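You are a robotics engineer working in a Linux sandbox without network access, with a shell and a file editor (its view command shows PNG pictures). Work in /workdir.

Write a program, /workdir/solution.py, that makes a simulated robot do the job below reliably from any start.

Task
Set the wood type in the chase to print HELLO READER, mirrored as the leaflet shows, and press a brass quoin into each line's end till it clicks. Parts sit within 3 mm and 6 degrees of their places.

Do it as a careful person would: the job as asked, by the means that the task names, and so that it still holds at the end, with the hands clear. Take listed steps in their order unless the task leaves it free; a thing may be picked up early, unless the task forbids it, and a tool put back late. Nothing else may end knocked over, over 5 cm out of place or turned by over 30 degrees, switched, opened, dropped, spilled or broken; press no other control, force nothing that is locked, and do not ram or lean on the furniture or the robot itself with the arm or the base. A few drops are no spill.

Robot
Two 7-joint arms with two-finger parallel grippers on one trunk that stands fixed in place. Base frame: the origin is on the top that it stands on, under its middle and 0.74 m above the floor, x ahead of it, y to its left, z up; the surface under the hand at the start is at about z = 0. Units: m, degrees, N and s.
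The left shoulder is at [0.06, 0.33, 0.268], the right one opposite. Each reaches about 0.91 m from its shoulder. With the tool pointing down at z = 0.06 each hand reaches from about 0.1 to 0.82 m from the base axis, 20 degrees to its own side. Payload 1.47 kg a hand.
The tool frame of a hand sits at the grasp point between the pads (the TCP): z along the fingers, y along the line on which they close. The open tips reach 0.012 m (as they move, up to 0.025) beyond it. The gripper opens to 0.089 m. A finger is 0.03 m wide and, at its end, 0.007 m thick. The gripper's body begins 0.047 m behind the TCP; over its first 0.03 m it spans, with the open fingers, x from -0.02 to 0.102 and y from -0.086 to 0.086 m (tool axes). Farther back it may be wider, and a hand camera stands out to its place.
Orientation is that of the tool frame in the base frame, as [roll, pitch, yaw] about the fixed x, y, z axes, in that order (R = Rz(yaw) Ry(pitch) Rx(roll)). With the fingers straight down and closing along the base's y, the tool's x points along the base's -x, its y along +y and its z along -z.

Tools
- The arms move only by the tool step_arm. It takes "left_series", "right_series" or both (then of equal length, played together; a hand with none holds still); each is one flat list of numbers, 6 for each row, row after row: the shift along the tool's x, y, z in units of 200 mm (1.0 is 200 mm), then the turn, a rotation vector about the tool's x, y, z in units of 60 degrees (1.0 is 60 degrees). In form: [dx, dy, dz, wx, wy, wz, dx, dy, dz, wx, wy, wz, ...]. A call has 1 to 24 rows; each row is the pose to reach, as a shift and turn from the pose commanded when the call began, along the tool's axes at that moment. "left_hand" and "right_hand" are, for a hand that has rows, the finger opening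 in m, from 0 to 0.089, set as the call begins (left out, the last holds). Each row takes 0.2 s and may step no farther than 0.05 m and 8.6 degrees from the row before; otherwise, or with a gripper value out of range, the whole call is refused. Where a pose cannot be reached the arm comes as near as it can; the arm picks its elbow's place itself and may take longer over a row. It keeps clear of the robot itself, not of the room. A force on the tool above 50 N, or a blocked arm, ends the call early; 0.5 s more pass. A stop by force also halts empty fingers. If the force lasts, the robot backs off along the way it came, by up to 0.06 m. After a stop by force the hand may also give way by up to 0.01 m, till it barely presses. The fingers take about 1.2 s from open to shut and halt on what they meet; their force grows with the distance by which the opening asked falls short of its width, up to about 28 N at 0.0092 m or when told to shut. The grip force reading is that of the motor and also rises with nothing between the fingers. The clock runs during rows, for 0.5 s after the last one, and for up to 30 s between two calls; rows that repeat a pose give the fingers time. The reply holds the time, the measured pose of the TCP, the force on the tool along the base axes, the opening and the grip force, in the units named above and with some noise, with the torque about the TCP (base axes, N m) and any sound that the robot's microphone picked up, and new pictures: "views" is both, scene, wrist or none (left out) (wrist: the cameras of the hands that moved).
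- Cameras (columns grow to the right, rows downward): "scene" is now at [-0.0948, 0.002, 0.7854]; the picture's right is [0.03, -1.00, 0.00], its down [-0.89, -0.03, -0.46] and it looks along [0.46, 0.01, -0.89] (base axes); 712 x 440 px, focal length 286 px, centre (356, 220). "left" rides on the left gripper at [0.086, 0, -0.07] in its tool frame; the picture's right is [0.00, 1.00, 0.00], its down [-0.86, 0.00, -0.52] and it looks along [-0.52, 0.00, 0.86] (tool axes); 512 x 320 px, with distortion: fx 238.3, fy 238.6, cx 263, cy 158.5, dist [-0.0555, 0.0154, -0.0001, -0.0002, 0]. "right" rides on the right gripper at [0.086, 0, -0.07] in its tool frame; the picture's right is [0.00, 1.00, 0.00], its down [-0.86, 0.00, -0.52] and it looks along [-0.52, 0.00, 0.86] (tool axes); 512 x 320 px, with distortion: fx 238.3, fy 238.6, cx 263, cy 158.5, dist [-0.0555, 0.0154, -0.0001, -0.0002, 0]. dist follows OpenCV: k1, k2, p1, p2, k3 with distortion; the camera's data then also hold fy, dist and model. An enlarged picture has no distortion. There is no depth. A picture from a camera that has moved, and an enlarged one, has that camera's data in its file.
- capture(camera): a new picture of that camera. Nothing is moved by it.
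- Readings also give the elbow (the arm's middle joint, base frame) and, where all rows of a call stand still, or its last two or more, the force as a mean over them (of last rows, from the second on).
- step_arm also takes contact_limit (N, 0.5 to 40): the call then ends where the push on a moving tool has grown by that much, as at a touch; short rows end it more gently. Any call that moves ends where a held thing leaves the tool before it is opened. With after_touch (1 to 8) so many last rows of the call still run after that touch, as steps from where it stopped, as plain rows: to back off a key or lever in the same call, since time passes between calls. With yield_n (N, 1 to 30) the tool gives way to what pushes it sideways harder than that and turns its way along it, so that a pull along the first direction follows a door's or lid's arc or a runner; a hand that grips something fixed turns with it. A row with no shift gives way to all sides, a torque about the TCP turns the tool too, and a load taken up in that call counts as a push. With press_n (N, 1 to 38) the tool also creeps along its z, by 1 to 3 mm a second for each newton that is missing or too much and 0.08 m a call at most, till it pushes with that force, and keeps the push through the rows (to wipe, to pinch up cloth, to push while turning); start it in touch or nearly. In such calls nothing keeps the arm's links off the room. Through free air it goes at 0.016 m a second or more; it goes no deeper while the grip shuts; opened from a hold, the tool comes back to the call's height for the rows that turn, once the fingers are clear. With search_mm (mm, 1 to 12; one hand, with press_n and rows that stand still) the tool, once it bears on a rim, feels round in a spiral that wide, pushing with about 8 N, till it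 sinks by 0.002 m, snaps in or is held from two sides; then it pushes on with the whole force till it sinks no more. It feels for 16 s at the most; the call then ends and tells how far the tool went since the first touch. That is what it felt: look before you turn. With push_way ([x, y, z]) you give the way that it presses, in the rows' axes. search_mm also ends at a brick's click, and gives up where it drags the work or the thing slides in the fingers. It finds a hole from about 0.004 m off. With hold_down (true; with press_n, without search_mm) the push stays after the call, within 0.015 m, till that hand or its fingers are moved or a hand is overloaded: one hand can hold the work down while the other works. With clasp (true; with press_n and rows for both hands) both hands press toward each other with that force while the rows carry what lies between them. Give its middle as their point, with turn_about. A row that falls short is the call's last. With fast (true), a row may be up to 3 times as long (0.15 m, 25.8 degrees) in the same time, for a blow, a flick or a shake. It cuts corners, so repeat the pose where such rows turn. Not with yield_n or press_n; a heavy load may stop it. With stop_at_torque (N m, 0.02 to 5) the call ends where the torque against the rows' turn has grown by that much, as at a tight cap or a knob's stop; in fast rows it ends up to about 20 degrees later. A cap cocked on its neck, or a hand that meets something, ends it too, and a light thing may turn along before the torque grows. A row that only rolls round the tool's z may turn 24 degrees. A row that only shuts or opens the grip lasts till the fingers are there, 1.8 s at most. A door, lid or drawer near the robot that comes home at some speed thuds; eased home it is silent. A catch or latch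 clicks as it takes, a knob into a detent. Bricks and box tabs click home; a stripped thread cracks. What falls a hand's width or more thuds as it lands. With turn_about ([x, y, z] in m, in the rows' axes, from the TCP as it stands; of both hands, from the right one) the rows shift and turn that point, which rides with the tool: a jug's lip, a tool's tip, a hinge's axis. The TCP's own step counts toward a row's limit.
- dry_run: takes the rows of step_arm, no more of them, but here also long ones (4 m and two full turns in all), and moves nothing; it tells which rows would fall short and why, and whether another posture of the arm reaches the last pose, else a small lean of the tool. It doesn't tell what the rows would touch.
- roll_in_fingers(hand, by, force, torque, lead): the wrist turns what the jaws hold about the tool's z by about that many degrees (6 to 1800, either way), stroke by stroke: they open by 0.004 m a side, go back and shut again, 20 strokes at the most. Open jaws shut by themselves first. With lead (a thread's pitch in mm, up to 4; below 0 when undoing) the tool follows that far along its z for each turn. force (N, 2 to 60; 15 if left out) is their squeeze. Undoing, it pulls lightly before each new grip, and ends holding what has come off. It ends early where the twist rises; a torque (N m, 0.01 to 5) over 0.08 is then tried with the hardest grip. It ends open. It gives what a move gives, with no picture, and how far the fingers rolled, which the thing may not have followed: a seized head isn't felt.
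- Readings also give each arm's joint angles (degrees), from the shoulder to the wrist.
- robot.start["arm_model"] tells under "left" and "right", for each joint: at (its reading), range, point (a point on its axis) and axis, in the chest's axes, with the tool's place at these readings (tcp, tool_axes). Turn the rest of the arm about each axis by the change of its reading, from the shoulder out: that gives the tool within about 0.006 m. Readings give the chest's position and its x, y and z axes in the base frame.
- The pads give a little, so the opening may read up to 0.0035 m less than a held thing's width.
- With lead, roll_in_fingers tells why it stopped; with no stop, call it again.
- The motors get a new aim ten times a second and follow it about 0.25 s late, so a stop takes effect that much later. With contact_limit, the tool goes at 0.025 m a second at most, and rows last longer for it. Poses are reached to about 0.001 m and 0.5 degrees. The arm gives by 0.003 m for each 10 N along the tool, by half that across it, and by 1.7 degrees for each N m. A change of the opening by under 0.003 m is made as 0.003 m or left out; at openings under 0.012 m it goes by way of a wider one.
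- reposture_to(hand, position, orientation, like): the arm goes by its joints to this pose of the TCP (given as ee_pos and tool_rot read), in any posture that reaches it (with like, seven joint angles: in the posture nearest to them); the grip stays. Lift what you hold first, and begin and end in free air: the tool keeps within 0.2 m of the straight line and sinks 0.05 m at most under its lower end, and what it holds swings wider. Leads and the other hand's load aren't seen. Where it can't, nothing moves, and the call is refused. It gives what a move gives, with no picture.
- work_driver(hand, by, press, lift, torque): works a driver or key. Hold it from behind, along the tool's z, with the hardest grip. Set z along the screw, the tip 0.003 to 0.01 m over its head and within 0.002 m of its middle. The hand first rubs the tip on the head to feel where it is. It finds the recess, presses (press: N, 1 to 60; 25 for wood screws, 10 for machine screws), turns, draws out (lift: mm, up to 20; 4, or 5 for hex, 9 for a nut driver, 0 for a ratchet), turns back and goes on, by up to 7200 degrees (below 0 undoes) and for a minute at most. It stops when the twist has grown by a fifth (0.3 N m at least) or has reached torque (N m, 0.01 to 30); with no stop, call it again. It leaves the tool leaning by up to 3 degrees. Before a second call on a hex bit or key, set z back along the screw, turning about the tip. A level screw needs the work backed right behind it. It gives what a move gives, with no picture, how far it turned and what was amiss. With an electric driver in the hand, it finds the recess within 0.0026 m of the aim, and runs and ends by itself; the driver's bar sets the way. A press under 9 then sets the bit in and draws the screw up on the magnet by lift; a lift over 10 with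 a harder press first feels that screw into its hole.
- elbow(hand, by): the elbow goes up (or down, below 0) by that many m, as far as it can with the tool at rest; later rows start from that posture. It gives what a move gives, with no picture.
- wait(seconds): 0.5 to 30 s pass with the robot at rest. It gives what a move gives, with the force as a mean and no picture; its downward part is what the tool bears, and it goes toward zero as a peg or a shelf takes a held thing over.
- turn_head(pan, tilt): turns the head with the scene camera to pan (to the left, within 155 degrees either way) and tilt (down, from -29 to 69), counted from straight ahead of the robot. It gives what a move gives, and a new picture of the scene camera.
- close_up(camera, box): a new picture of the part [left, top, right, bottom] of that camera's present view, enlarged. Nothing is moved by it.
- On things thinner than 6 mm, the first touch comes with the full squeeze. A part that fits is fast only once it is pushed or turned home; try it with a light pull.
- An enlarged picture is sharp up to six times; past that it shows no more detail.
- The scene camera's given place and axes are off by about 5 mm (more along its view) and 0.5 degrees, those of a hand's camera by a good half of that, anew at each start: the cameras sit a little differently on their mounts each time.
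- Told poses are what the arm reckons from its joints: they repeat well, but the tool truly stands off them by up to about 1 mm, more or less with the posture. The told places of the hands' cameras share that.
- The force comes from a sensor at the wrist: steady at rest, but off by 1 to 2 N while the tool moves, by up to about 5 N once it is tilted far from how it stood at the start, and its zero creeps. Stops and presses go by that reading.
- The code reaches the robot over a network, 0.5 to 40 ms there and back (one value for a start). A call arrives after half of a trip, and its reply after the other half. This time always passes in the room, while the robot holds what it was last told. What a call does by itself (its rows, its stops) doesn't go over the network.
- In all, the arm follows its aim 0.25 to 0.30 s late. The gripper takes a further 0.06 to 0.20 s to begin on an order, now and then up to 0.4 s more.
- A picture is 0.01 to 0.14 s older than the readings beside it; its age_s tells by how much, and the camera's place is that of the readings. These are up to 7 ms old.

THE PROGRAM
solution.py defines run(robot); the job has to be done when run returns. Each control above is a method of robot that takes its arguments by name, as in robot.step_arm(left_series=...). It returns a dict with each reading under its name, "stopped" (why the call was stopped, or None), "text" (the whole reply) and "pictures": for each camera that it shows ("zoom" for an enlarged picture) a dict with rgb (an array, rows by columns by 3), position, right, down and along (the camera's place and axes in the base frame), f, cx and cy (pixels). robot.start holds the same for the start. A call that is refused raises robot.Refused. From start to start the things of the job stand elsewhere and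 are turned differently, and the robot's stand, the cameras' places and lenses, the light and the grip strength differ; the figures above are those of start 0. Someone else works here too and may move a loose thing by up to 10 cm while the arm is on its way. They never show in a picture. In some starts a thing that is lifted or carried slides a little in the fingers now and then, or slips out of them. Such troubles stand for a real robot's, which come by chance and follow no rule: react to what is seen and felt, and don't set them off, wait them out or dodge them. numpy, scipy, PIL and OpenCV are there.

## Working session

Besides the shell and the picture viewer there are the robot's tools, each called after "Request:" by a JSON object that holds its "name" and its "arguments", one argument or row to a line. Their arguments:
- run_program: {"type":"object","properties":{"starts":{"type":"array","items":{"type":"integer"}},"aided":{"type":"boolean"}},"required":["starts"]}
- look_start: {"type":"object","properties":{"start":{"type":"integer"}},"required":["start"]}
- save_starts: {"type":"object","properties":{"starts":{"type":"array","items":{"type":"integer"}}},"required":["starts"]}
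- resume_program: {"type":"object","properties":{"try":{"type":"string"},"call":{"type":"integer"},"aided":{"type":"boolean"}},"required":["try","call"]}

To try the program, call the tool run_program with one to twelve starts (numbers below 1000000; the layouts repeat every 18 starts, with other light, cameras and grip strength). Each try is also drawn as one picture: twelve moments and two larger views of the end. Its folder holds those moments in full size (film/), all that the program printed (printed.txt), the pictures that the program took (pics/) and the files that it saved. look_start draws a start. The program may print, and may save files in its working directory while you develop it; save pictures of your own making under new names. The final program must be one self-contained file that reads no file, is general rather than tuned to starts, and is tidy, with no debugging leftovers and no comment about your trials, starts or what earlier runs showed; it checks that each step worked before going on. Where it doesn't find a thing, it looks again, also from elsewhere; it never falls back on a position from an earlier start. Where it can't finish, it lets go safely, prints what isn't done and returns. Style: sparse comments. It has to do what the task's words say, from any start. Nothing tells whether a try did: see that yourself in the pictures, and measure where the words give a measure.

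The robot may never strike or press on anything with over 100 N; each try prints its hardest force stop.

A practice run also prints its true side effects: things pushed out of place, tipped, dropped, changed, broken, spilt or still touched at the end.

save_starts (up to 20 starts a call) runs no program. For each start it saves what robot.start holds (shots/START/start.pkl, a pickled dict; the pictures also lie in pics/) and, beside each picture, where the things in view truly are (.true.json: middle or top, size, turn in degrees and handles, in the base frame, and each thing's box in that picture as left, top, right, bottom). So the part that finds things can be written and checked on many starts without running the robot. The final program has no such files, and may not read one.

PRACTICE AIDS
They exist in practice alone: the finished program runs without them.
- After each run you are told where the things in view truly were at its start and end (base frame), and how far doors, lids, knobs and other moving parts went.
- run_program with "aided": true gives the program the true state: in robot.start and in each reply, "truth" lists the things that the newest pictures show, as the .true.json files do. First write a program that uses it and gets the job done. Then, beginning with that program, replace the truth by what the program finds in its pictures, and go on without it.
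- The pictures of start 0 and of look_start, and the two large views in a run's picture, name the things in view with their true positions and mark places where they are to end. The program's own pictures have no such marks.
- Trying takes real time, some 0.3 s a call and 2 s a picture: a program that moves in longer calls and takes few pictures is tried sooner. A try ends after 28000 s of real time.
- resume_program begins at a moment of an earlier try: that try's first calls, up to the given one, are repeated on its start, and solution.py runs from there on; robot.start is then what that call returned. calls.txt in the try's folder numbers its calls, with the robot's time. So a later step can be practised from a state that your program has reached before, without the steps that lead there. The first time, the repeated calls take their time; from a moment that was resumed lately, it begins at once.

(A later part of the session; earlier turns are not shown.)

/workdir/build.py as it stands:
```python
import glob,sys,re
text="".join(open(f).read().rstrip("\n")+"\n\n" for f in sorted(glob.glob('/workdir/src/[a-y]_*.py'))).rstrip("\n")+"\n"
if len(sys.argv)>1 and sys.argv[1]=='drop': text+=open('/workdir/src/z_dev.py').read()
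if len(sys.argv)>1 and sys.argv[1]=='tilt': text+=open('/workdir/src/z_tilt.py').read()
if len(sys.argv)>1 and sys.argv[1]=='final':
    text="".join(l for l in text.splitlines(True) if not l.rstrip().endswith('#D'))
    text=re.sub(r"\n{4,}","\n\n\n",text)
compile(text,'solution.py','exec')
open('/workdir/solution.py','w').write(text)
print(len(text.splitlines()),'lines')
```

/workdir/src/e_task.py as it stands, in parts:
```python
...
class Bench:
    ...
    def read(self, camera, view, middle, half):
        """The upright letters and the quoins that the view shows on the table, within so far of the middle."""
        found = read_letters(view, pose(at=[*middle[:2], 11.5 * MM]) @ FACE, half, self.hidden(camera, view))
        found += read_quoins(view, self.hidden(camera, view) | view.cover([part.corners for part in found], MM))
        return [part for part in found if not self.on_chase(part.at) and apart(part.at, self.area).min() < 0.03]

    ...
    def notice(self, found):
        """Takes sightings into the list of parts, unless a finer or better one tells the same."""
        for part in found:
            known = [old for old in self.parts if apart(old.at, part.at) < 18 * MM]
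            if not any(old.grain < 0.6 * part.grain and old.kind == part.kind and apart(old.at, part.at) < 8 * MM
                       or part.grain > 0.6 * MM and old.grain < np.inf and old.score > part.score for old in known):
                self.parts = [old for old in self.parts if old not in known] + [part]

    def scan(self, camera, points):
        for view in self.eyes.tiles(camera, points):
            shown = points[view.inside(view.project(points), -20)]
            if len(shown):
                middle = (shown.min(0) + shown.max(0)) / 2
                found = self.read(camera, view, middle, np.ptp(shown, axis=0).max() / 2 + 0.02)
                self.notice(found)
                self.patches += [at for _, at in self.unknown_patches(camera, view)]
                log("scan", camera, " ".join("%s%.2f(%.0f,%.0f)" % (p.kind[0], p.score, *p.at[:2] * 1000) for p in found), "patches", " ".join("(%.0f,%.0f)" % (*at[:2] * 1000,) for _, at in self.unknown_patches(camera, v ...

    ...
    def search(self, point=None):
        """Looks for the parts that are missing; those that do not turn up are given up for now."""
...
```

Request:
{"name": "run_program", "arguments": {
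  "starts": [133,116,2019]
}}

```text
start 133: the program ran to its end; ended at 1094 s after 731 calls; force stops 0; side effects: none; picture: runs/034_start133/film.png
truly, at the start (base frame, m): letter h block middle [0.422, 0.142, 0.012], turned -28.0 degrees; letter e block middle [0.352, -0.172, 0.012], turned -7.0 degrees; letter l block middle [0.177, 0.073, 0.012], turned -92.0 degrees; letter l block middle [0.486, -0.197, 0.012], turned -102.0 degrees; letter o block middle [0.325, 0.171, 0.012], turned 9.0 degrees; letter r block middle [0.4, -0.079, 0.012], turned -139.0 degrees; letter e block middle [0.336, 0.262, 0.012], turned -144.0 degrees; letter a block middle [0.42, 0.045, 0.012], turned -140.0 degrees; letter d block middle [0.316, 0.359, 0.012], turned -65.0 degrees; letter e block middle [0.397, -0.245, 0.012], turned 59.0 degrees; letter r block middle [0.152, 0.331, 0.012], turned 84.0 degrees; brass quoin middle [0.102, -0.051, 0.008], turned 52.0 degrees; brass quoin middle [0.546, -0.218, 0.008], turned 145.0 degrees; type leaflet middle [0.571, 0.11, 0.133], turned -88.0 degrees; letter p block middle [0.387, 0.245, 0.012], turned -89.0 degrees; letter b block middle [0.253, 0.185, 0.012], turned -90.0 degrees
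truly, at the end (base frame, m): letter h block middle [0.344, -0.03, 0.02], turned -90.0 degrees; letter e block middle [0.352, -0.172, 0.012], turned -7.0 degrees; letter l block middle [0.344, 0.014, 0.02], turned -90.0 degrees; letter l block middle [0.344, 0.033, 0.02], turned -90.0 degrees; letter o block middle [0.344, 0.055, 0.02], turned -90.0 degrees; letter r block middle [0.4, -0.079, 0.012], turned -139.0 degrees; letter e block middle [0.336, 0.262, 0.012], turned -144.0 degrees; letter a block middle [0.42, 0.045, 0.012], turned -140.0 degrees; letter d block middle [0.316, 0.359, 0.012], turned -65.0 degrees; letter e block middle [0.344, -0.007, 0.02], turned -90.0 degrees; letter r block middle [0.152, 0.331, 0.012], turned 84.0 degrees; brass quoin middle [0.345, 0.077, 0.022], turned 90.0 degrees; brass quoin middle [0.196, 0.05, 0.01], turned -58.0 degrees
the H of HELLO: let fall
the E of HELLO: let fall
the L of HELLO: let fall
the L of HELLO: let fall
the O of HELLO: let fall
the quoin of HELLO: let fall
the quoin of HELLO: it does not go in
the quoin of HELLO: it does not go in
the quoin of HELLO: it does not go in
the quoin of HELLO: stopped on the way: stopped in row 5 (right hand): the held thing left the tool; the commanded pose is now the measured one
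the quoin of HELLO: it does not go in
the quoin of HELLO: it does not go in
the quoin of HELLO: stopped on the way: stopped in row 4 (right hand): the held thing left the tool; the commanded pose is now the measured one
the quoin of HELLO: it does not go in
the quoin of HELLO: it does not go in
the quoin of HELLO: it does not go in
the quoin of HELLO: it does not go in
the quoin of HELLO: it does not go in
the quoin of HELLO: it does not go in
Stopped: the quoin of HELLO could not be set
Not done: the quoin of HELLO, the R of READER, the E of READER, the A of READER, the D of READER, the E of READER, the R of READER, the quoin of READER

start 116: the program ran to its end; ended at 1459 s after 960 calls; force stops 0; side effects: none; picture: runs/034_start116/film.png
truly, at the start (base frame, m): letter h block middle [0.384, 0.253, 0.012], turned -94.0 degrees; letter e block middle [0.318, 0.224, 0.012], turned 162.0 degrees; letter l block middle [0.219, 0.105, 0.012], turned 152.0 degrees; letter l block middle [0.328, -0.202, 0.012], turned 101.0 degrees; letter o block middle [0.188, 0.048, 0.012], turned -150.0 degrees; letter r block middle [0.125, 0.046, 0.012], turned 22.0 degrees; letter e block middle [0.093, 0.226, 0.012], turned -55.0 degrees; letter a block middle [0.432, -0.039, 0.012], turned -106.0 degrees; letter d block middle [0.454, 0.031, 0.012], turned -126.0 degrees; letter e block middle [0.455, -0.263, 0.012], turned -177.0 degrees; letter r block middle [0.16, 0.133, 0.012], turned 115.0 degrees; brass quoin middle [0.211, -0.112, 0.008], turned -19.0 degrees; brass quoin middle [0.298, -0.122, 0.008], turned -44.0 degrees; letter p block middle [0.387, 0.295, 0.012], turned -89.0 degrees; teal pen blank middle [0.407, -0.37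, 0.087], turned -90.0 degrees; pen end knob middle [0.307, -0.311, 0.016], turned -90.0 degrees
truly, at the end (base frame, m): letter h block middle [0.344, 0.02, 0.02], turned -90.0 degrees; letter e block middle [0.344, 0.043, 0.02], turned -90.0 degrees; letter l block middle [0.344, 0.083, 0.02], turned -90.0 degrees; letter l block middle [0.344, 0.064, 0.02], turned -90.0 degrees; letter o block middle [0.344, 0.105, 0.02], turned -90.0 degrees; letter r block middle [0.292, 0.121, 0.02], turned -90.0 degrees; letter e block middle [0.292, 0.099, 0.02], turned -90.0 degrees; letter a block middle [0.292, 0.049, 0.02], turned -90.0 degrees; letter d block middle [0.292, 0.076, 0.02], turned -90.0 degrees; letter e block middle [0.292, 0.025, 0.02], turned -90.0 degrees; letter r block middle [0.292, 0.003, 0.02], turned -90.0 degrees; brass quoin middle [0.344, 0.127, 0.018], turned -90.0 degrees; brass quoin middle [0.292, 0.142, 0.018], turned -90.0 degrees
the H of HELLO: let fall
the E of HELLO: let fall
the L of HELLO: let fall
the L of HELLO: let fall
the O of HELLO: let fall
the quoin of HELLO: let fall
the R of READER: let fall
the E of READER: let fall
the A of READER: let fall
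the D of READER: let fall
the E of READER: let fall
the R of READER: let fall
the quoin of READER: let fall
the quoin of READER: the R of READER is out of place
Both lines are set and locked.

start 2019: the program ran to its end; ended at 1369 s after 910 calls; force stops 0; side effects: none; picture: runs/034_start2019/film.png
truly, at the start (base frame, m): letter h block middle [0.114, 0.108, 0.012], turned -53.0 degrees; letter e block middle [0.215, -0.281, 0.012], turned 158.0 degrees; letter l block middle [0.368, -0.039, 0.012], turned 100.0 degrees; letter o block middle [0.006, -0.147, 0.012], turned -109.0 degrees; letter r block middle [0.243, -0.232, 0.012], turned 103.0 degrees; letter e block middle [0.3, 0.038, 0.012], turned -175.0 degrees; letter a block middle [0.272, -0.294, 0.012], turned -128.0 degrees; letter d block middle [0.251, 0.141, 0.012], turned 73.0 degrees; letter e block middle [0.494, -0.174, 0.012], turned -88.0 degrees; letter r block middle [0.24, -0.045, 0.012], turned -88.0 degrees; brass quoin middle [0.426, -0.31, 0.008], turned 47.0 degrees; brass quoin middle [0.593, -0.348, 0.008], turned -106.0 degrees; letter f block middle [0.508, -0.433, 0.012], turned -50.0 degrees; blue ball bead middle [0.58, -0.497, 0.016], turned -45.0 degrees; type leaflet middle [0.632, -0.082, 0.133], turned -45.0 degrees; pen end knob middle [0.614, -0.463, 0.016], turned -45.0 degrees
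truly, at the end (base frame, m): letter h block middle [0.406, -0.203, 0.02], turned -45.0 degrees; letter e block middle [0.313, -0.183, 0.02], turned -45.0 degrees; letter l block middle [0.375, -0.171, 0.02], turned -44.0 degrees; letter l block middle [0.361, -0.158, 0.02], turned -44.0 degrees; letter o block middle [0.345, -0.141, 0.02], turned 135.0 degrees; letter r block middle [0.298, -0.168, 0.02], turned -45.0 degrees; letter e block middle [0.389, -0.186, 0.02], turned -45.0 degrees; letter a block middle [0.348, -0.218, 0.02], turned -45.0 degrees; letter d block middle [0.33, -0.2, 0.02], turned -45.0 degrees; letter e block middle [0.365, -0.236, 0.02], turned -45.0 degrees; letter r block middle [0.381, -0.251, 0.02], turned -45.0 degrees; brass quoin middle [0.33, -0.127, 0.018], turned -45.0 degrees; brass quoin middle [0.283, -0.153, 0.018], turned -45.0 degrees
the H of HELLO: let fall
the E of HELLO: let fall
the L of HELLO: let fall
the L of HELLO: let fall
the O of HELLO: let fall
the quoin of HELLO: let fall
the R of READER: let fall
the E of READER: let fall
the A of READER: let fall
the D of READER: let fall
the E of READER: let fall
the R of READER: let fall
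the quoin of READER: let fall
Both lines are set and locked.
```

```bash
cd /workdir; sed -n '/SABOTAGE the quoin/,$p' runs/034_start133/trace.txt | grep -v "travel\|scan \|examine\|  off\|placed" | head -70 | cut -c1-160
```

```text
[495 p103 t584] SABOTAGE the quoin of HELLO [-0.  -4.5  0. ]
[496 p103 t586] TROUBLE let fall
[502 p104 t589] MOVE the quoin of HELLO right staging (298.6 -137.4 29.7 y-35.2) lean -20 0.042 [-21.7   0.   12.4]
[506 p105 t595] hover q0.857(286.4,-129.8,8.0)
[508 p105 t599] grip 30.100 24.600 [0.1 0.1 0.3] 0.847
[517 p105 t608] set down (197.6 -40.4 9.8 y-95.2) -0.910 [-0.2  1.   1.1]
[519 p105 t611] MOVE the quoin of HELLO right direct (198.5 -30.4 37.5 y-95.2) lean -0 0.042 [-10.    0.   27.5]
[521 p106 t613] hover q0.616(196.9,-39.5,10.0)
[523 p106 t618] grip 30.100 24.700 [ 0.2  0.1 -0.1] 0.268
[527 p107 t621] held [-0.  -0.7  0. ] 0.000 0.794
[527 p107 t621] slot [-1.   0.3 -0.4] 0.839 0.979
[529 p107 t622] insert [0. 0. 0.] 28.400 [-0.1 -0.2 -0.8] True
[530 p107 t624] insert [-1.5  0.   0. ] 28.000 [-0.1 -0.2 -0.1] True
[531 p107 t625] insert [-3.  0.  0.] 28.000 [ 0.1 -0.4  0.1] True
[532 p107 t626] insert [-4.5  0.   0. ] 27.600 [-0.3  0.4 -0.1] True
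[534 p107 t628] insert [-6.  0.  0.] 27.700 [ 0.1 -0.2  0.1] True
[534 p107 t628] TROUBLE it does not go in
[538 p107 t632] set down (347.2 170.0 9.7 y-94.3) -0.400 [0.1 0.1 0.2]
[541 p108 t637] MOVE the quoin of HELLO right direct (346.4 160.0 37.5 y-94.3) lean -0 0.042 [10.  -0.  27.5]
[543 p109 t639] hover q0.711(346.6,169.7,10.0)
[546 p109 t643] grip 30.100 26.700 [0.1 0.2 0.5] 0.448
[553 p110 t652] held [-1.   0.9 -0. ] 0.000 0.759
[553 p110 t652] slot [ 0.6  0.6 -0.4] 0.627 1.512
[555 p110 t653] insert [0. 0. 0.] 27.900 [0.1 0.5 0.3] True
[556 p110 t654] insert [-1.5  0.   0. ] 27.500 [-0.1  0.1  0. ] True
[557 p110 t655] insert [-3.  0.  0.] 27.500 [-0.5  0.5  1. ] True
[558 p110 t657] insert [-4.5  0.   0. ] 27.000 [0.  0.  0.2] True
[560 p110 t659] insert [-6.  0.  0.] 27.000 [-0.4 -0.1  0.1] True
[560 p110 t659] TROUBLE it does not go in
[570 p110 t669] set down (197.4 49.0 9.1 y-93.4) -1.000 [-0.2  0.   0.3]
[574 p111 t674] MOVE the quoin of HELLO right direct (196.9 39.0 37.5 y-93.4) lean -0 0.042 [10.   0.  27.5]
[575 p112 t675] hover q0.698(196.2,49.7,10.0)
[578 p112 t680] grip 30.100 24.700 [0.3 0.2 0.6] 0.832
[586 p113 t688] held [-0.   1.3  0. ] 0.000 0.721
[586 p113 t688] slot [ 0.5  0.2 -0.1] 0.631 1.495
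[587 p113 t689] insert [0. 0. 0.] 28.600 [-0.2  0.1  0.2] True
[589 p113 t691] insert [-1.5  0.   0. ] 28.700 [ 0.1 -0.3  0. ] True
[590 p113 t692] insert [-3.  0.  0.] 27.900 [-0.1 -0.1 -0.1] True
[592 p113 t693] insert [-4.5  0.   0. ] 28.100 [0.4 0.1 0. ] True
[593 p113 t694] insert [-6.  0.  0.] 27.700 [-0.5 -0.3  0.3] True
[593 p113 t694] TROUBLE it does not go in
[602 p113 t705] set down (347.5 170.7 10.2 y-92.7) 0.200 [0.3 0.  0.1]
[605 p114 t709] MOVE the quoin of HELLO right direct (347.0 160.7 37.5 y-92.7) lean -0 0.042 [10.   0.  27.5]
[607 p115 t711] hover q0.734(346.2,170.6,10.0)
[610 p115 t716] grip 30.100 25.400 [0.1 0.4 0.1] 0.799
[612 p115 t718]   STOP stopped in row 5 (right hand): the held thing left the tool; the commanded pose is now the measured one [0.1 0.  0. ]
[612 p115 t718] TROUBLE stopped on the way: stopped in row 5 (right hand): the held thing left the tool; the commanded pose is now the measured one
[613 p115 t719] missing Counter({'quoin': 1}) [0.3 0.2 0.1]
[621 p118 t723] MOVE the quoin of HELLO right staging (331.5 174.5 29.7 y1.0) lean -20 0.042 [-21.7   0.   12.4]
[626 p119 t731] hover q0.717(318.7,174.6,8.0)
[628 p119 t735] grip 30.100 26.700 [0.  0.5 0.3] 1.304
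[645 p119 t750] set down (197.4 50.6 9.9 y-89.3) -0.810 [0.3 0.5 1. ]
[648 p119 t754] MOVE the quoin of HELLO right direct (197.3 60.6 37.5 y-89.3) lean 0 0.042 [-10.    0.   27.5]
[650 p120 t757] hover q0.701(197.2,50.8,10.0)
[653 p120 t762] grip 30.100 24.800 [ 0.1 -0.2 -0.3] 0.398
[656 p121 t765] held [-0.3 -1.2  0. ] 0.000 0.767
[656 p121 t765] slot [-1.   0.3 -0.4] 0.848 1.480
[657 p121 t766] insert [0. 0. 0.] 28.300 [0.2 0.1 0. ] True
[659 p121 t768] insert [-1.5  0.   0. ] 28.000 [0.1 0.2 1. ] True
[660 p121 t769] insert [-3.  0.  0.] 27.800 [0.6 0.  0.2] True
[661 p121 t770] insert [-4.5  0.   0. ] 27.700 [ 0.2  0.2 -0.4] True
[662 p121 t771] insert [-6.  0.  0.] 27.600 [-0.1  0.  -0.1] True
[662 p121 t771] TROUBLE it does not go in
[667 p121 t776] set down (346.4 170.2 9.6 y-90.1) -0.400 [0.4 0.5 0.3]
[669 p122 t781] MOVE the quoin of HELLO right direct (346.4 160.2 37.5 y-90.1) lean -0 0.042 [10.  -0.  27.5]
[671 p123 t783] hover q0.750(345.0,170.4,10.0)
[674 p123 t787] grip 30.100 26.400 [ 0.3 -0.5  0.4] 1.311
[681 p124 t795] held [0.6 1.  0. ] 0.000 0.698
[681 p124 t795] slot [ 0.5  0.  -0.1] 0.671 1.082
[682 p124 t796] insert [0. 0. 0.] 29.200 [-0.2  0.2 -0.2] True
```

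```bash
cd /workdir && sed -n '/SABOTAGE the quoin of READER/,$p' runs/034_start116/trace.txt | grep -v "travel\|scan \|examine\|  off" | head -60 | cut -c1-160
```

```text
[1023 p214 t1283] SABOTAGE the quoin of READER [-0.  -4.6  0. ]
[1025 p214 t1285] TROUBLE let fall
[1026 p214 t1286] missing Counter({'quoin': 1}) [0.3 0.2 0.1]
[1060 p240 t1320] TUMBLED quoin (292.7 145.4 27.5 y-104.5) [ 4.6 -4.6  7.6] 0.834
[1065 p240 t1320] MOVE the quoin of READER left staging (296.0 158.0 52.6 y165.5) lean 0 0.028 [ -0.  -14.7  24.1]
[1073 p241 t1334] hover 
[1073 p241 t1334] tracked [-0.2 -0.   0. ] 0.427 0.974
[1076 p241 t1339] grip 16.400 25.600 [0.8 1.6 0.1] 0.630
[1092 p241 t1355] set down (198.5 39.0 10.3 y-44.6) 0.404 [ 0.2  0.2 -0.1]
[1095 p242 t1360] placed the R of READER (-0.8 -1.7 0.0 y-0.3) 0.973
[1095 p242 t1360] placed the E of READER (-0.8 -1.1 0.0 y0.1) 0.980
[1095 p242 t1360] placed the A of READER (-0.7 -1.4 0.0 y-0.3) 0.980
[1095 p242 t1360] placed the D of READER (-0.8 -1.4 0.0 y-0.1) 0.979
[1095 p242 t1360] placed the E of READER (-2.5 -1.0 0.0 y0.6) 0.974
[1095 p242 t1360] placed the R of READER (1.0 -4.0 0.0 y6.6) 0.351
[1098 p243 t1363] placed the R of READER (1.0 -1.5 0.0 y4.2) 0.213
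[1098 p243 t1363] TROUBLE the R of READER is out of place
[1098 p243 t1363] missing Counter({'R': 1}) [0.3 0.1 0. ]
[1115 p253 t1384] TUMBLED R (290.6 127.2 24.2 y-91.2) [-0.   3.8  9.2] 1.168
[1117 p253 t1384] MOVE the R of READER left staging (279.6 131.4 51.2 y-91.2) lean 0 0.042 [-4.   0.  29.1]
[1120 p254 t1391] hover 
[1121 p254 t1391] tracked [0.  0.2 0.3] 0.951 0.995
[1123 p254 t1395] grip 30.000 25.000 [0.6 0.3 0.2] 0.722
[1128 p254 t1401] set down (439.2 99.5 12.6 y-91.0) 1.060 [ 0.6 -0.2  0.2]
[1130 p254 t1404] MOVE the R of READER left direct (439.3 105.7 36.5 y-91.0) lean -0 0.042 [-6.2 -0.  25. ]
[1131 p255 t1405] hover R0.968(439.2,99.6,11.5)
[1133 p255 t1409] grip 30.000 25.300 [0.5 0.3 0.2] 0.473
[1137 p256 t1412] held [-0.8 -0.   0. ] 0.000 0.735
[1137 p256 t1412] slot [-0.1 -0.8  0.1] 0.988 -0.826
[1139 p256 t1414] insert [0. 0. 0.] 8.500 [ 0.5  0.1 -0.5] True
[1141 p256 t1417] insert [-0.4  0.7  0. ] -0.100 [0.6 0.3 0.4] True
[1143 p256 t1419] slide [ 0.3 -0.3  0.2] [0.8 2.1 0. ] True
[1145 p257 t1422] placed the R of READER (-0.5 -0.4 0.0 y0.1) 0.953
[1147 p258 t1423] placed the R of READER (-0.8 -1.6 0.0 y-0.0) 0.977
[1147 p258 t1423] placed the E of READER (-0.7 -0.9 0.0 y-0.0) 0.977
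[1147 p258 t1423] placed the A of READER (-0.5 -1.2 0.0 y0.1) 0.982
[1147 p258 t1423] placed the D of READER (-0.6 -1.1 0.0 y-0.2) 0.976
[1147 p258 t1423] placed the E of READER (-0.4 -0.9 0.0 y-0.2) 0.981
[1147 p258 t1423] placed the R of READER (-0.3 -0.5 0.0 y-0.2) 0.967
[1147 p258 t1423] MOVE the quoin of READER left direct (204.7 30.5 37.5 y-43.8) lean 0 0.042 [10.   0.  27.5]
[1149 p259 t1426] hover q0.867(197.8,37.6,10.0)
[1151 p259 t1430] grip 30.000 25.100 [0.5 0.6 0.5] 0.501
[1157 p260 t1437] held [-1.6 -0.2  0. ] 0.000 0.692
[1157 p260 t1437] slot [-0.3 -0.9 -0.1] 0.753 -1.068
[1160 p260 t1439] insert [0. 0. 0.] 1.600 [0.1 2.4 1.6] True
[1164 p260 t1444] touch 0.700 [ 0.6  0.1 -0.4] False
[1165 p260 t1445] press 12 53.500 [-1.8  3.2 11.2] False
[1166 p260 t1446] press 17 53.400 [-3.7  3.6 16.4] False
[1167 p260 t1448] press 22 53.300 [-3.   1.4 17.3] False
[1168 p260 t1449] press 26 53.200 [-3.8  4.4 25.2] False
[1169 p260 t1450]   heard snap
[1169 p260 t1450] press 30 52.200 [-3.2  2.2 27.2] True
[1173 p261 t1454] placed the H of HELLO (-0.6 -1.4 0.0 y-0.2) 0.983
[1173 p261 t1454] placed the E of HELLO (-0.5 -0.7 0.0 y-0.2) 0.975
[1173 p261 t1454] placed the L of HELLO (-0.3 -0.6 0.0 y-0.3) 0.986
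[1173 p261 t1454] placed the L of HELLO (-0.4 -1.1 0.0 y-0.3) 0.988
[1173 p261 t1454] placed the O of HELLO (-0.4 -0.9 0.0 y0.8) 0.961
[1174 p262 t1456] placed the R of READER (-1.0 -1.4 0.0 y-0.2) 0.969
[1174 p262 t1456] placed the E of READER (-1.0 -0.7 0.0 y-0.0) 0.971
[1174 p262 t1456] placed the A of READER (-0.9 -0.9 0.0 y-0.2) 0.977
```

```bash
cd /workdir && grep " parts " runs/034_start133/trace.txt | cut -c1-400; grep "hover.* q\|scan.* q\|hover q" runs/034_start133/trace.txt | head -14 | cut -c1-200; echo; for f in runs/02[1-8]_*/trace.txt runs/03[34]_*/trace.txt; do l=$(grep -m1 "\] parts " $f); n=$(echo "$l" | grep -o " q0" | wc -l); [ "$n" != 2 ] && echo $f $n $(echo "$l" | grep -o " q0[^ ]*"); done; ls -d runs/02[1-8]_*/trace.txt runs/03[34]_*/trace.txt | wc -l
```

```text
[82 p23 t62] parts q0.87(544,-217) q0.41(450,-481) O0.98(324,171) P0.99(386,245) D0.99(315,359) A0.98(419,44) H0.98(421,141) E0.99(335,262) L0.99(175,73) R0.97(151,331) F0.98(252,-265) R0.97(399,-79) E0.98(396,-246) L0.99(484,-198) E0.98(350,-173) q0.94(101,-51) B0.97(250,185) 346
[73 p14 t62] scan scene E0.97(397,-244) R0.96(399,-78) F0.97(253,-264) L0.97(484,-196) E0.94(351,-172) q0.87(544,-217) q0.41(450,-481) patches (493,-488) (426,-459) (300,-567)
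[75 p15 t62] scan scene F0.97(253,-264) q0.73(103,-51) patches (286,-559)
[78 p19 t62] scan left F0.98(252,-265) q0.94(101,-51) patches (305,-412)
[82 p23 t62] scan right F0.93(252,-265) q0.79(100,-52) patches (304,-409)
[281 p69 t334] hover L0.950(485.1,-197.6,11.5) q0.758(545.9,-218.5,8.0)
[426 p100 t501] hover q0.781(99.9,-49.6,8.0)
[440 p101 t518] hover q0.711(545.9,-218.8,8.0)
[464 p102 t548] hover q0.915(198.3,-11.5,8.0)
[482 p103 t568] hover q0.653(196.7,-12.3,10.0)
[506 p105 t595] hover q0.857(286.4,-129.8,8.0)
[521 p106 t613] hover q0.616(196.9,-39.5,10.0)
[543 p109 t639] hover q0.711(346.6,169.7,10.0)
[575 p112 t675] hover q0.698(196.2,49.7,10.0)
[607 p115 t711] hover q0.734(346.2,170.6,10.0)

runs/022_start47/trace.txt 0
runs/034_start133/trace.txt 3 q0.87(544,-217) q0.41(450,-481) q0.94(101,-51)
38
```

```bash
cd /workdir && python - <<'EOF'
import glob,re,numpy as np,collections
rows=[];hov=[];best=[]
for f in sorted(glob.glob('runs/0[123]*/trace.txt')):
    t=open(f).read()
    m=re.search(r'\] parts (.*)',t)
    if not m: continue
    qs=[(float(a),int(x),int(y)) for a,x,y in re.findall(r'q(\d\.\d+)\((-?\d+),(-?\d+)\)',m.group(1))]
    best+= [(q[0],f[5:17]) for q in qs]
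    for l in t.splitlines():
        if '] scan' in l:
            rows+=[(float(a),f[5:18],l.split()[4],x,y) for a,x,y in re.findall(r'q(\d\.\d+)\((-?\d+),(-?\d+)\)',l)]
        if '] hover' in l:
            hov+=[(float(a),f[5:18],x,y) for a,x,y in re.findall(r'q(\d\.\d+)\((-?[\d.]+),(-?[\d.]+),',l)]
print(len(best),sorted(best)[:8])
print(len(rows),np.histogram([r[0] for r in rows],np.arange(0.4,1.01,0.05))[0]); print([r for r in sorted(rows) if r[0]<0.55][:40])
print(len(hov),np.histogram([r[0] for r in hov],np.arange(0.4,1.01,0.05))[0]); print(sorted(hov)[:12])
EOF
```

```text
125 [(0.41, '034_start133'), (0.55, '014_start114'), (0.71, '014_start114'), (0.76, '018_start142'), (0.77, '025_start139'), (0.78, '018_start129'), (0.79, '015_start112'), (0.79, '024_start139')]
866 [ 10  17  17  13  26  32 105 125 179 220  91  31]
[(0.4, '014_start114/', 'scene', '457', '-421'), (0.41, '028_start133/', 'scene', '450', '-479'), (0.41, '034_start133/', 'scene', '450', '-481'), (0.42, '033_start128/', 'left', '249', '84'), (0.43, '027_start114/', 'right', '483', '130'), (0.44, '014_start114/', 'scene', '460', '-425'), (0.44, '014_start119/', 'right', '360', '-327'), (0.44, '014_start120/', 'scene', '307', '-1079'), (0.44, '028_start128/', 'left', '179', '92'), (0.44, '033_start116/', 'left', '216', '-110'), (0.45, '014_start114/', 'right', '349', '196'), (0.45, '016_start29/t', 'right', '365', '-324'), (0.45, '028_start128/', 'left', '241', '85'), (0.45, '028_start128/', 'right', '246', '86'), (0.45, '033_start128/', 'right', '367', '7'), (0.46, '014_start114/', 'right', '346', '202'), (0.46, '016_start114/', 'right', '483', '131'), (0.47, '014_start114/', 'right', '345', '199'), (0.47, '014_start114/', 'right', '346', '201'), (0.47, '014_start119/', 'right', '457', '-124'),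 (0.48, '014_start114/', 'right', '346', '201'), (0.48, '014_start114/', 'right', '346', '203'), (0.48, '028_start128/', 'left', '371', '-82'), (0.49, '014_start114/', 'right', '346', '201'), (0.49, '014_start114/', 'right', '346', '201'), (0.49, '014_start114/', 'right', '347', '196'), (0.49, '033_start128/', 'left', '240', '89'), (0.5, '014_start114/', 'right', '346', '200'), (0.5, '014_start114/', 'right', '346', '200'), (0.5, '014_start114/', 'right', '346', '201'), (0.5, '014_start114/', 'right', '346', '202'), (0.5, '027_start128/', 'right', '173', '95'), (0.51, '014_start114/', 'right', '346', '196'), (0.51, '014_start114/', 'right', '346', '201'), (0.51, '014_start114/', 'right', '346', '201'), (0.51, '015_start112/', 'left', '253', '176'), (0.51, '028_start116/', 'right', '298', '-123'), (0.51, '028_start128/', 'right', '246', '87'), (0.51, '034_start116/', 'right', '297', '-123'), (0.52, '014_start114/', 'right', '347', '197')]
319 [ 1  2  3 10  8 22 49 87 46 62 29  0]
[(0.41, '023_start126/', '179.2', '95.7'), (0.45, '016_start29/t', '359.2', '-0.6'), (0.466, '027_start128/', '171.7', '95.2'), (0.513, '028_start128/', '305.8', '38.0'), (0.516, '023_start160/', '246.0', '-249.7'), (0.548, '023_start133/', '196.1', '50.8'), (0.553, '023_start149/', '201.1', '-42.6'), (0.555, '014_start120/', '320.6', '-98.8'), (0.557, '014_start120/', '319.2', '-94.2'), (0.564, '016_start114/', '485.8', '131.2'), (0.569, '023_start133/', '315.0', '-159.5'), (0.579, '025_start159/', '354.2', '-311.9')]
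```

```bash
cd /workdir && python - <<'EOF'
p='src/e_task.py'; s=open(p).read()
old='''                found = self.read(camera, view, middle, np.ptp(shown, axis=0).max() / 2 + 0.02)
                self.notice(found)
'''
assert old in s
s=s.replace(old,'''                found = self.read(camera, view, middle, np.ptp(shown, axis=0).max() / 2 + 0.02)
                self.notice([part for part in found if part.score > 0.6])
''')
open(p,'w').write(s)
EOF
grep -n "score >" src/b_vision.py | cut -c1-150; python build.py drop
```

```text
469:    return best.kind if best.score > 0.6 else None
500:        fits = [fit_face(view, fit.kind, fit.T, spread, 0.45) for fit in fits if fit.score > 0.86]
502:        found = part is not None and part.score > 0.885 and view.inside(view.project(part.face), -1).all()
558:    return [part for part in parts if part.score > 0.4]
2099 lines
```

Request:
{"name": "run_program", "arguments": {
  "starts": [123,133,2021]
}}

```text
start 123: the program ran to its end; ended at 1516 s after 962 calls; force stops 0; side effects: none; picture: runs/035_start123/film.png
truly, at the start (base frame, m): letter h block middle [0.101, -0.132, 0.012], turned 45.0 degrees; letter e block middle [0.174, -0.328, 0.012], turned -79.0 degrees; letter l block middle [0.158, 0.055, 0.012], turned 162.0 degrees; letter l block middle [0.16, -0.271, 0.012], turned 142.0 degrees; letter o block middle [0.3, -0.266, 0.012], turned -133.0 degrees; letter r block middle [0.254, -0.04, 0.012], turned -90.0 degrees; letter e block middle [0.228, -0.267, 0.012], turned 119.0 degrees; letter a block middle [0.489, -0.127, 0.012], turned 80.0 degrees; letter d block middle [0.384, -0.087, 0.012], turned 114.0 degrees; letter e block middle [0.484, -0.209, 0.012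], turned -3.0 degrees; letter r block middle [0.148, 0.132, 0.012], turned 139.0 degrees; brass quoin middle [0.355, -0.313, 0.008], turned -112.0 degrees; brass quoin middle [0.569, -0.334, 0.008], turned -29.0 degrees; type leaflet middle [0.626, -0.043, 0.133], turned -41.0 degrees; letter p block middle [0.242, 0.023, 0.012], turned -44.0 degrees; letter f block middle [0.508, -0.433, 0.012], turned -50.0 degrees
truly, at the end (base frame, m): letter h block middle [0.406, -0.202, 0.02], turned -45.0 degrees; letter e block middle [0.365, -0.235, 0.02], turned -45.0 degrees; letter l block middle [0.375, -0.171, 0.02], turned -45.0 degrees; letter l block middle [0.362, -0.158, 0.02], turned -45.0 degrees; letter o block middle [0.345, -0.142, 0.02], turned 135.0 degrees; letter r block middle [0.381, -0.251, 0.02], turned -45.0 degrees; letter e block middle [0.389, -0.186, 0.02], turned -45.0 degrees; letter a block middle [0.348, -0.219, 0.02], turned -45.0 degrees; letter d block middle [0.329, -0.2, 0.02], turned -45.0 degrees; letter e block middle [0.313, -0.183, 0.02], turned -45.0 degrees; letter r block middle [0.297, -0.167, 0.02], turned -45.0 degrees; brass quoin middle [0.33, -0.127, 0.018], turned 134.0 degrees; brass quoin middle [0.283, -0.153, 0.018], turned 135.0 degrees
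the H of HELLO: let fall
the E of HELLO: let fall
the L of HELLO: let fall
the L of HELLO: let fall
the O of HELLO: let fall
the quoin of HELLO: let fall
the R of READER: let fall
the E of READER: let fall
the A of READER: let fall
the D of READER: let fall
the E of READER: let fall
the R of READER: let fall
the quoin of READER: let fall
Both lines are set and locked.

start 133: the program ran to its end; ended at 298 s after 201 calls; force stops 0; side effects: none; picture: runs/035_start133/film.png
truly, at the start (base frame, m): letter h block middle [0.422, 0.142, 0.012], turned -28.0 degrees; letter e block middle [0.352, -0.172, 0.012], turned -7.0 degrees; letter l block middle [0.177, 0.073, 0.012], turned -92.0 degrees; letter l block middle [0.486, -0.197, 0.012], turned -102.0 degrees; letter o block middle [0.325, 0.171, 0.012], turned 9.0 degrees; letter r block middle [0.4, -0.079, 0.012], turned -139.0 degrees; letter e block middle [0.336, 0.262, 0.012], turned -144.0 degrees; letter a block middle [0.42, 0.045, 0.012], turned -140.0 degrees; letter d block middle [0.316, 0.359, 0.012], turned -65.0 degrees; letter e block middle [0.397, -0.245, 0.012], turned 59.0 degrees; letter r block middle [0.152, 0.331, 0.012], turned 84.0 degrees; brass quoin middle [0.102, -0.051, 0.008], turned 52.0 degrees; brass quoin middle [0.546, -0.218, 0.008], turned 145.0 degrees; type leaflet middle [0.571, 0.11, 0.133], turned -88.0 degrees; letter p block middle [0.387, 0.245, 0.012], turned -89.0 degrees; letter b block middle [0.253, 0.185, 0.012], turned -90.0 degrees
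truly, at the end (base frame, m): letter h block middle [0.344, -0.03, 0.02], turned -90.0 degrees; letter e block middle [0.352, -0.172, 0.012], turned -7.0 degrees; letter l block middle [0.344, 0.014, 0.02], turned -90.0 degrees; letter l block middle [0.495, -0.117, 0.012], turned -78.0 degrees; letter o block middle [0.325, 0.171, 0.012], turned 9.0 degrees; letter r block middle [0.4, -0.079, 0.012], turned -139.0 degrees; letter e block middle [0.336, 0.262, 0.012], turned -144.0 degrees; letter a block middle [0.42, 0.045, 0.012], turned -140.0 degrees; letter d block middle [0.316, 0.359, 0.012], turned -65.0 degrees; letter e block middle [0.344, -0.007, 0.02], turned -90.0 degrees; letter r block middle [0.152, 0.331, 0.012], turned 84.0 degrees; brass quoin middle [0.102, -0.051, 0.008], turned 52.0 degrees; brass quoin middle [0.546, -0.218, 0.008], turned 145.0 degrees
the H of HELLO: let fall
the E of HELLO: let fall
the L of HELLO: stopped on the way: stopped in row 8 (right hand): the held thing left the tool; the commanded pose is now the measured one
the L of HELLO: none can be reached
the L of HELLO: none can be reached
the L of HELLO: none can be reached
Stopped: the L of HELLO could not be set
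Not done: the L of HELLO, the O of HELLO, the quoin of HELLO, the R of READER, the E of READER, the A of READER, the D of READER, the E of READER, the R of READER, the quoin of READER

start 2021: the program ran to its end; ended at 1651 s after 1063 calls; force stops 0; side effects: none; picture: runs/035_start2021/film.png
truly, at the start (base frame, m): letter h block middle [0.211, 0.126, 0.012], turned 70.0 degrees; letter e block middle [0.389, -0.143, 0.012], turned -140.0 degrees; letter l block middle [0.43, -0.02, 0.012], turned 140.0 degrees; letter l block middle [0.213, -0.151, 0.012], turned -83.0 degrees; letter o block middle [0.192, 0.262, 0.012], turned -48.0 degrees; letter r block middle [0.209, 0.04, 0.012], turned -70.0 degrees; letter e block middle [0.397, 0.35, 0.012], turned -151.0 degrees; letter a block middle [0.472, -0.19, 0.012], turned 152.0 degrees; letter d block middle [0.301, 0.205, 0.012], turned -167.0 degrees; letter e block middle [0.419, -0.222, 0.012], turned -77.0 degrees; letter r block middle [0.416, 0.143, 0.012], turned 172.0 degrees; brass quoin middle [0.43, 0.042, 0.008], turned 170.0 degrees; brass quoin middle [0.339, -0.194, 0.008], turned 72.0 degrees; type leaflet middle [0.593, 0.112, 0.133], turned -91.0 degrees; letter p block middle [0.387, 0.245, 0.012], turned -89.0 degrees; letter b block middle [0.253, 0.185, 0.012], turned -90.0 degrees
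truly, at the end (base frame, m): letter h block middle [0.344, -0.03, 0.02], turned 90.0 degrees; letter e block middle [0.344, -0.006, 0.02], turned -90.0 degrees; letter l block middle [0.344, 0.014, 0.02], turned -90.0 degrees; letter l block middle [0.344, 0.034, 0.02], turned -90.0 degrees; letter o block middle [0.344, 0.056, 0.02], turned 91.0 degrees; letter r block middle [0.292, 0.071, 0.02], turned -90.0 degrees; letter e block middle [0.292, -0.025, 0.02], turned -90.0 degrees; letter a block middle [0.292, -0.001, 0.02], turned -90.0 degrees; letter d block middle [0.292, 0.026, 0.02], turned -90.0 degrees; letter e block middle [0.292, 0.049, 0.02], turned -90.0 degrees; letter r block middle [0.292, -0.047, 0.02], turned -90.0 degrees; brass quoin middle [0.292, 0.092, 0.018], turned 90.0 degrees; brass quoin middle [0.344, 0.077, 0.018], turned -90.0 degrees
the H of HELLO: let fall
the H of HELLO: stopped on the way: stopped in row 13 (right hand): the held thing left the tool; the commanded pose is now the measured one
the E of HELLO: let fall
the L of HELLO: let fall
the L of HELLO: let fall
the O of HELLO: let fall
the quoin of HELLO: let fall
the quoin of HELLO: stopped on the way: stopped in row 9 (left hand): the held thing left the tool; the commanded pose is now the measured one
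the R of READER: let fall
the E of READER: let fall
the A of READER: let fall
the D of READER: let fall
the E of READER: stopped on the way: stopped in row 8 (right hand): the held thing left the tool; the commanded pose is now the measured one
the E of READER: stopped on the way: stopped in row 9 (right hand): the held thing left the tool; the commanded pose is now the measured one
the R of READER: let fall
the R of READER: stopped on the way: stopped in row 23 (right hand): the held thing left the tool; the commanded pose is now the measured one
the quoin of READER: let fall
Both lines are set and locked.
```

```bash
cd /workdir; tail -32 runs/035_start133/trace.txt | grep -v "travel" | cut -c1-200; grep "leaflet\|clutter" runs/035_start133/trace.txt | cut -c1-150; echo; sed -n '/SABOTAGE the H/,/placed the H/p' runs/035_start2021/trace.txt | grep -v "travel\|scan\|examine" | cut -c1-150
```

```text
[217 p54 t237] TROUBLE stopped on the way: stopped in row 8 (right hand): the held thing left the tool; the commanded pose is now the measured one
[218 p54 t238] missing Counter({'L': 1}) [ 0.4 -0.2  0.2]
[219 p55 t239] scan right q0.78(545,-219) patches (303,-409)
[220 p56 t239] scan right R0.95(398,-79) F0.94(251,-266) E0.94(350,-173) q0.74(545,-218) patches (494,-125)
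[222 p57 t242] examine right -77.449 [ 493.7 -125.5] [ 493.7 -124.8   15. ]
[228 p59 t251] examine right 192.551 [ 493.7 -124.8] [ 490.3 -121.1   15. ]
[236 p61 t263] examine right 237.551 [ 490.3 -121.1] [ 490.8 -127.6   15. ]
[243 p63 t273] examine right 147.551 [ 493.6 -121.4] [ 490.7 -119.4   15. ]
[244 p64 t273] TUMBLED L (494.6 -118.2 13.3 y-76.6) [-0.4 -0.7 10. ] 0.682
[244 p64 t273] MOVE the L of HELLO right direct (175.6 81.0 36.5 y87.2) lean 0 0.042 [-8.2  0.  25. ]
[247 p65 t278] hover L0.986(175.7,72.6,11.5)
[247 p65 t278]   off 0.535 0.540 12.000
[250 p65 t282] grip 30.100 24.300 [ 0.1 -0.3  0. ] 0.670
[254 p66 t285] held [-0.2 -1.1  0. ] 0.000 0.737
[254 p66 t285] slot [-0.   0.1 -0.3] 0.980 1.244
[256 p66 t288] insert [0. 0. 0.] -0.200 [0.  0.1 0.9] True
[258 p66 t290] slide [ 0.9 -0.1  1. ] [ 0.1  0.5 -0.3] True
[260 p67 t293] placed the L of HELLO (0.4 -0.3 0.0 y0.2) 0.988
[264 p67 t298] TROUBLE none can be reached
[265 p67 t298] TROUBLE none can be reached
[266 p67 t298] TROUBLE none can be reached
[266 p67 t298] STOPPED the L of HELLO could not be set
[266 p67 t298] END
[25 p4 t17] leaflet (-84.0 155.0 0.0 y2.0)
[25 p4 t17] clutter scene (416.0 -456.0 0.0 y90.0) [ 69.  39. 190.]
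[25 p4 t17] clutter scene (317.0 -628.5 0.0 y90.0) [ 61.5  30.  190. ]
[25 p4 t17] clutter scene (282.5 -424.5 0.0 y90.0) [91.5 49.5 28. ]
[25 p4 t17] clutter scene (320.0 -711.0 0.0 y90.0) [27. 33. 28.]
[25 p4 t17] clutter left (405.5 -408.0 0.0 y14.0) [ 31.3  27.3 190. ]
[25 p4 t17] clutter left (281.0 -414.0 0.0 y0.0) [48. 84. 28.]
[25 p4 t17] clutter right (413.0 -454.5 0.0 y90.0) [ 67.5  30.  190. ]
[25 p4 t17] clutter right (299.0 -628.5 0.0 y90.0) [ 55.5  30.  190. ]
[25 p4 t17] clutter right (413.0 -414.0 0.0 y90.0) [24. 33. 28.]
[25 p4 t17] clutter right (285.5 -426.0 0.0 y90.0) [93.  49.5 28. ]
[25 p4 t17] clutter right (298.1 -707.6 0.0 y3.0) [34.9 28.1 28. ]
[64 p11 t61] leaflet (-84.0 155.0 0.0 y2.0)
[64 p11 t61] clutter scene (416.0 -456.0 0.0 y90.0) [ 69.  39. 190.]
[64 p11 t61] clutter scene (317.7 -628.3 0.0 y4.2) [ 31.1  62.1 190. ]
[64 p11 t61] clutter scene (281.0 -424.5 0.0 y90.0) [91.5 48.  28. ]
[64 p11 t61] clutter scene (320.0 -714.0 0.0 y90.0) [27. 33. 28.]
[64 p11 t61] clutter left (282.5 -417.0 0.0 y90.0) [84.  49.5 28. ]
[64 p11 t61] clutter right (410.0 -456.0 0.0 y90.0) [ 66.  30. 190.]
[64 p11 t61] clutter right (296.0 -631.5 0.0 y90.0) [ 55.5  30.  190. ]
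[64 p11 t61] clutter right (282.5 -429.0 0.0 y90.0) [93.  49.5 28. ]
[64 p11 t61] clutter right (297.5 -708.0 0.0 y90.0) [27.  34.5 28. ]

[87 p24 t86] SABOTAGE the H of HELLO type (348.4 -18.1 94.3 y94.0)
[89 p24 t89] TROUBLE let fall
[89 p24 t89] missing Counter({'H': 1}) [ 0.3 -0.   0.1]
[108 p34 t111] TUMBLED H (345.1 -23.1 26.5 y-1.2) [-9.1 -4.1 -0.1] 0.881
[110 p34 t111] MOVE the H of HELLO right staging (332.5 -14.9 54.4 y82.4) lean -18 0.042 [-30.6   0.    7.9]
[118 p35 t123] hover 
[118 p35 t123] tracked [ 0.1 -0.2  0.5] 2.976 0.835
[118 p35 t123]   off 0.585 2.976 1.831
[121 p35 t128] grip 29.900 25.200 [ 0.3  0.3 -0.2] 0.664
[128 p35 t129] DRY right hand would fall short: row 3, 4 (row 3: the arm would meet the other arm; short by 0.025 m and 17.0 degrees; another posture 
[137 p35 t141] set down (137.3 140.8 13.2 y-179.2) -0.106 [-0.8 -0.2 -0.3]
[139 p35 t144] MOVE the H of HELLO right direct (142.3 140.9 36.5 y-179.1) lean -0 0.042 [-4.9  0.  25. ]
[141 p36 t147] hover H0.946(138.2,141.4,11.5)
[141 p36 t147]   off 1.070 1.410 12.000
[144 p36 t151] grip 29.900 25.200 [-0.2  0.6  0.1] 1.218
[153 p36 t160]   STOP stopped in row 13 (right hand): the held thing left the tool; the commanded pose is now the measured one [ 0.3  0.  -0.3]
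[153 p36 t160] TROUBLE stopped on the way: stopped in row 13 (right hand): the held thing left the tool; the commanded pose is now the measured one
[154 p36 t162] missing Counter({'H': 1}) [ 0.3 -0.   0.1]
[171 p46 t178] TUMBLED H (313.3 4.8 30.7 y138.9) [ 0.1 -0.1 10. ] 1.154
[171 p46 t178] MOVE the H of HELLO right direct (317.0 1.5 55.7 y138.9) lean 0 0.042 [-4.9  0.  25. ]
[174 p47 t183] hover 
[174 p47 t183] tracked [-0.4 -0.2  0. ] 0.637 0.912
[174 p47 t183]   off 0.436 0.637 12.000
[177 p47 t188] grip 29.900 25.100 [0.  0.5 0.4] 0.351
[185 p48 t197] held [-0.5  0.3 -0. ] 0.000 0.521
[185 p48 t197] slot [-1.6 -0.4 -0.7] 0.933 -0.746
[187 p48 t200] insert [0. 0. 0.] 1.200 [-0.6  0.1  0.7] True
[189 p48 t202] slide [ 0.1 -0.2  2.3] [-0.1  0.7 -0.2] True
[192 p49 t205] placed the H of HELLO (-0.5 -0.7 0.0 y-0.1) 0.939
```

```bash
cd /workdir && ls runs/035_start133/film && python - <<'EOF'
import cv2
im=cv2.imread('/workdir/runs/035_start133/film.png'); print(im.shape)
h=im.shape[0]
cv2.imwrite('/tmp/m.png',im[int(h*0.55):])
EOF
```

```text
00_0s.png
01_25s.png
02_47s.png
03_69s.png
04_87s.png
05_106s.png
06_129s.png
07_156s.png
08_186s.png
09_220s.png
10_262s.png
11_298s.png
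(1000, 1280, 3)
```

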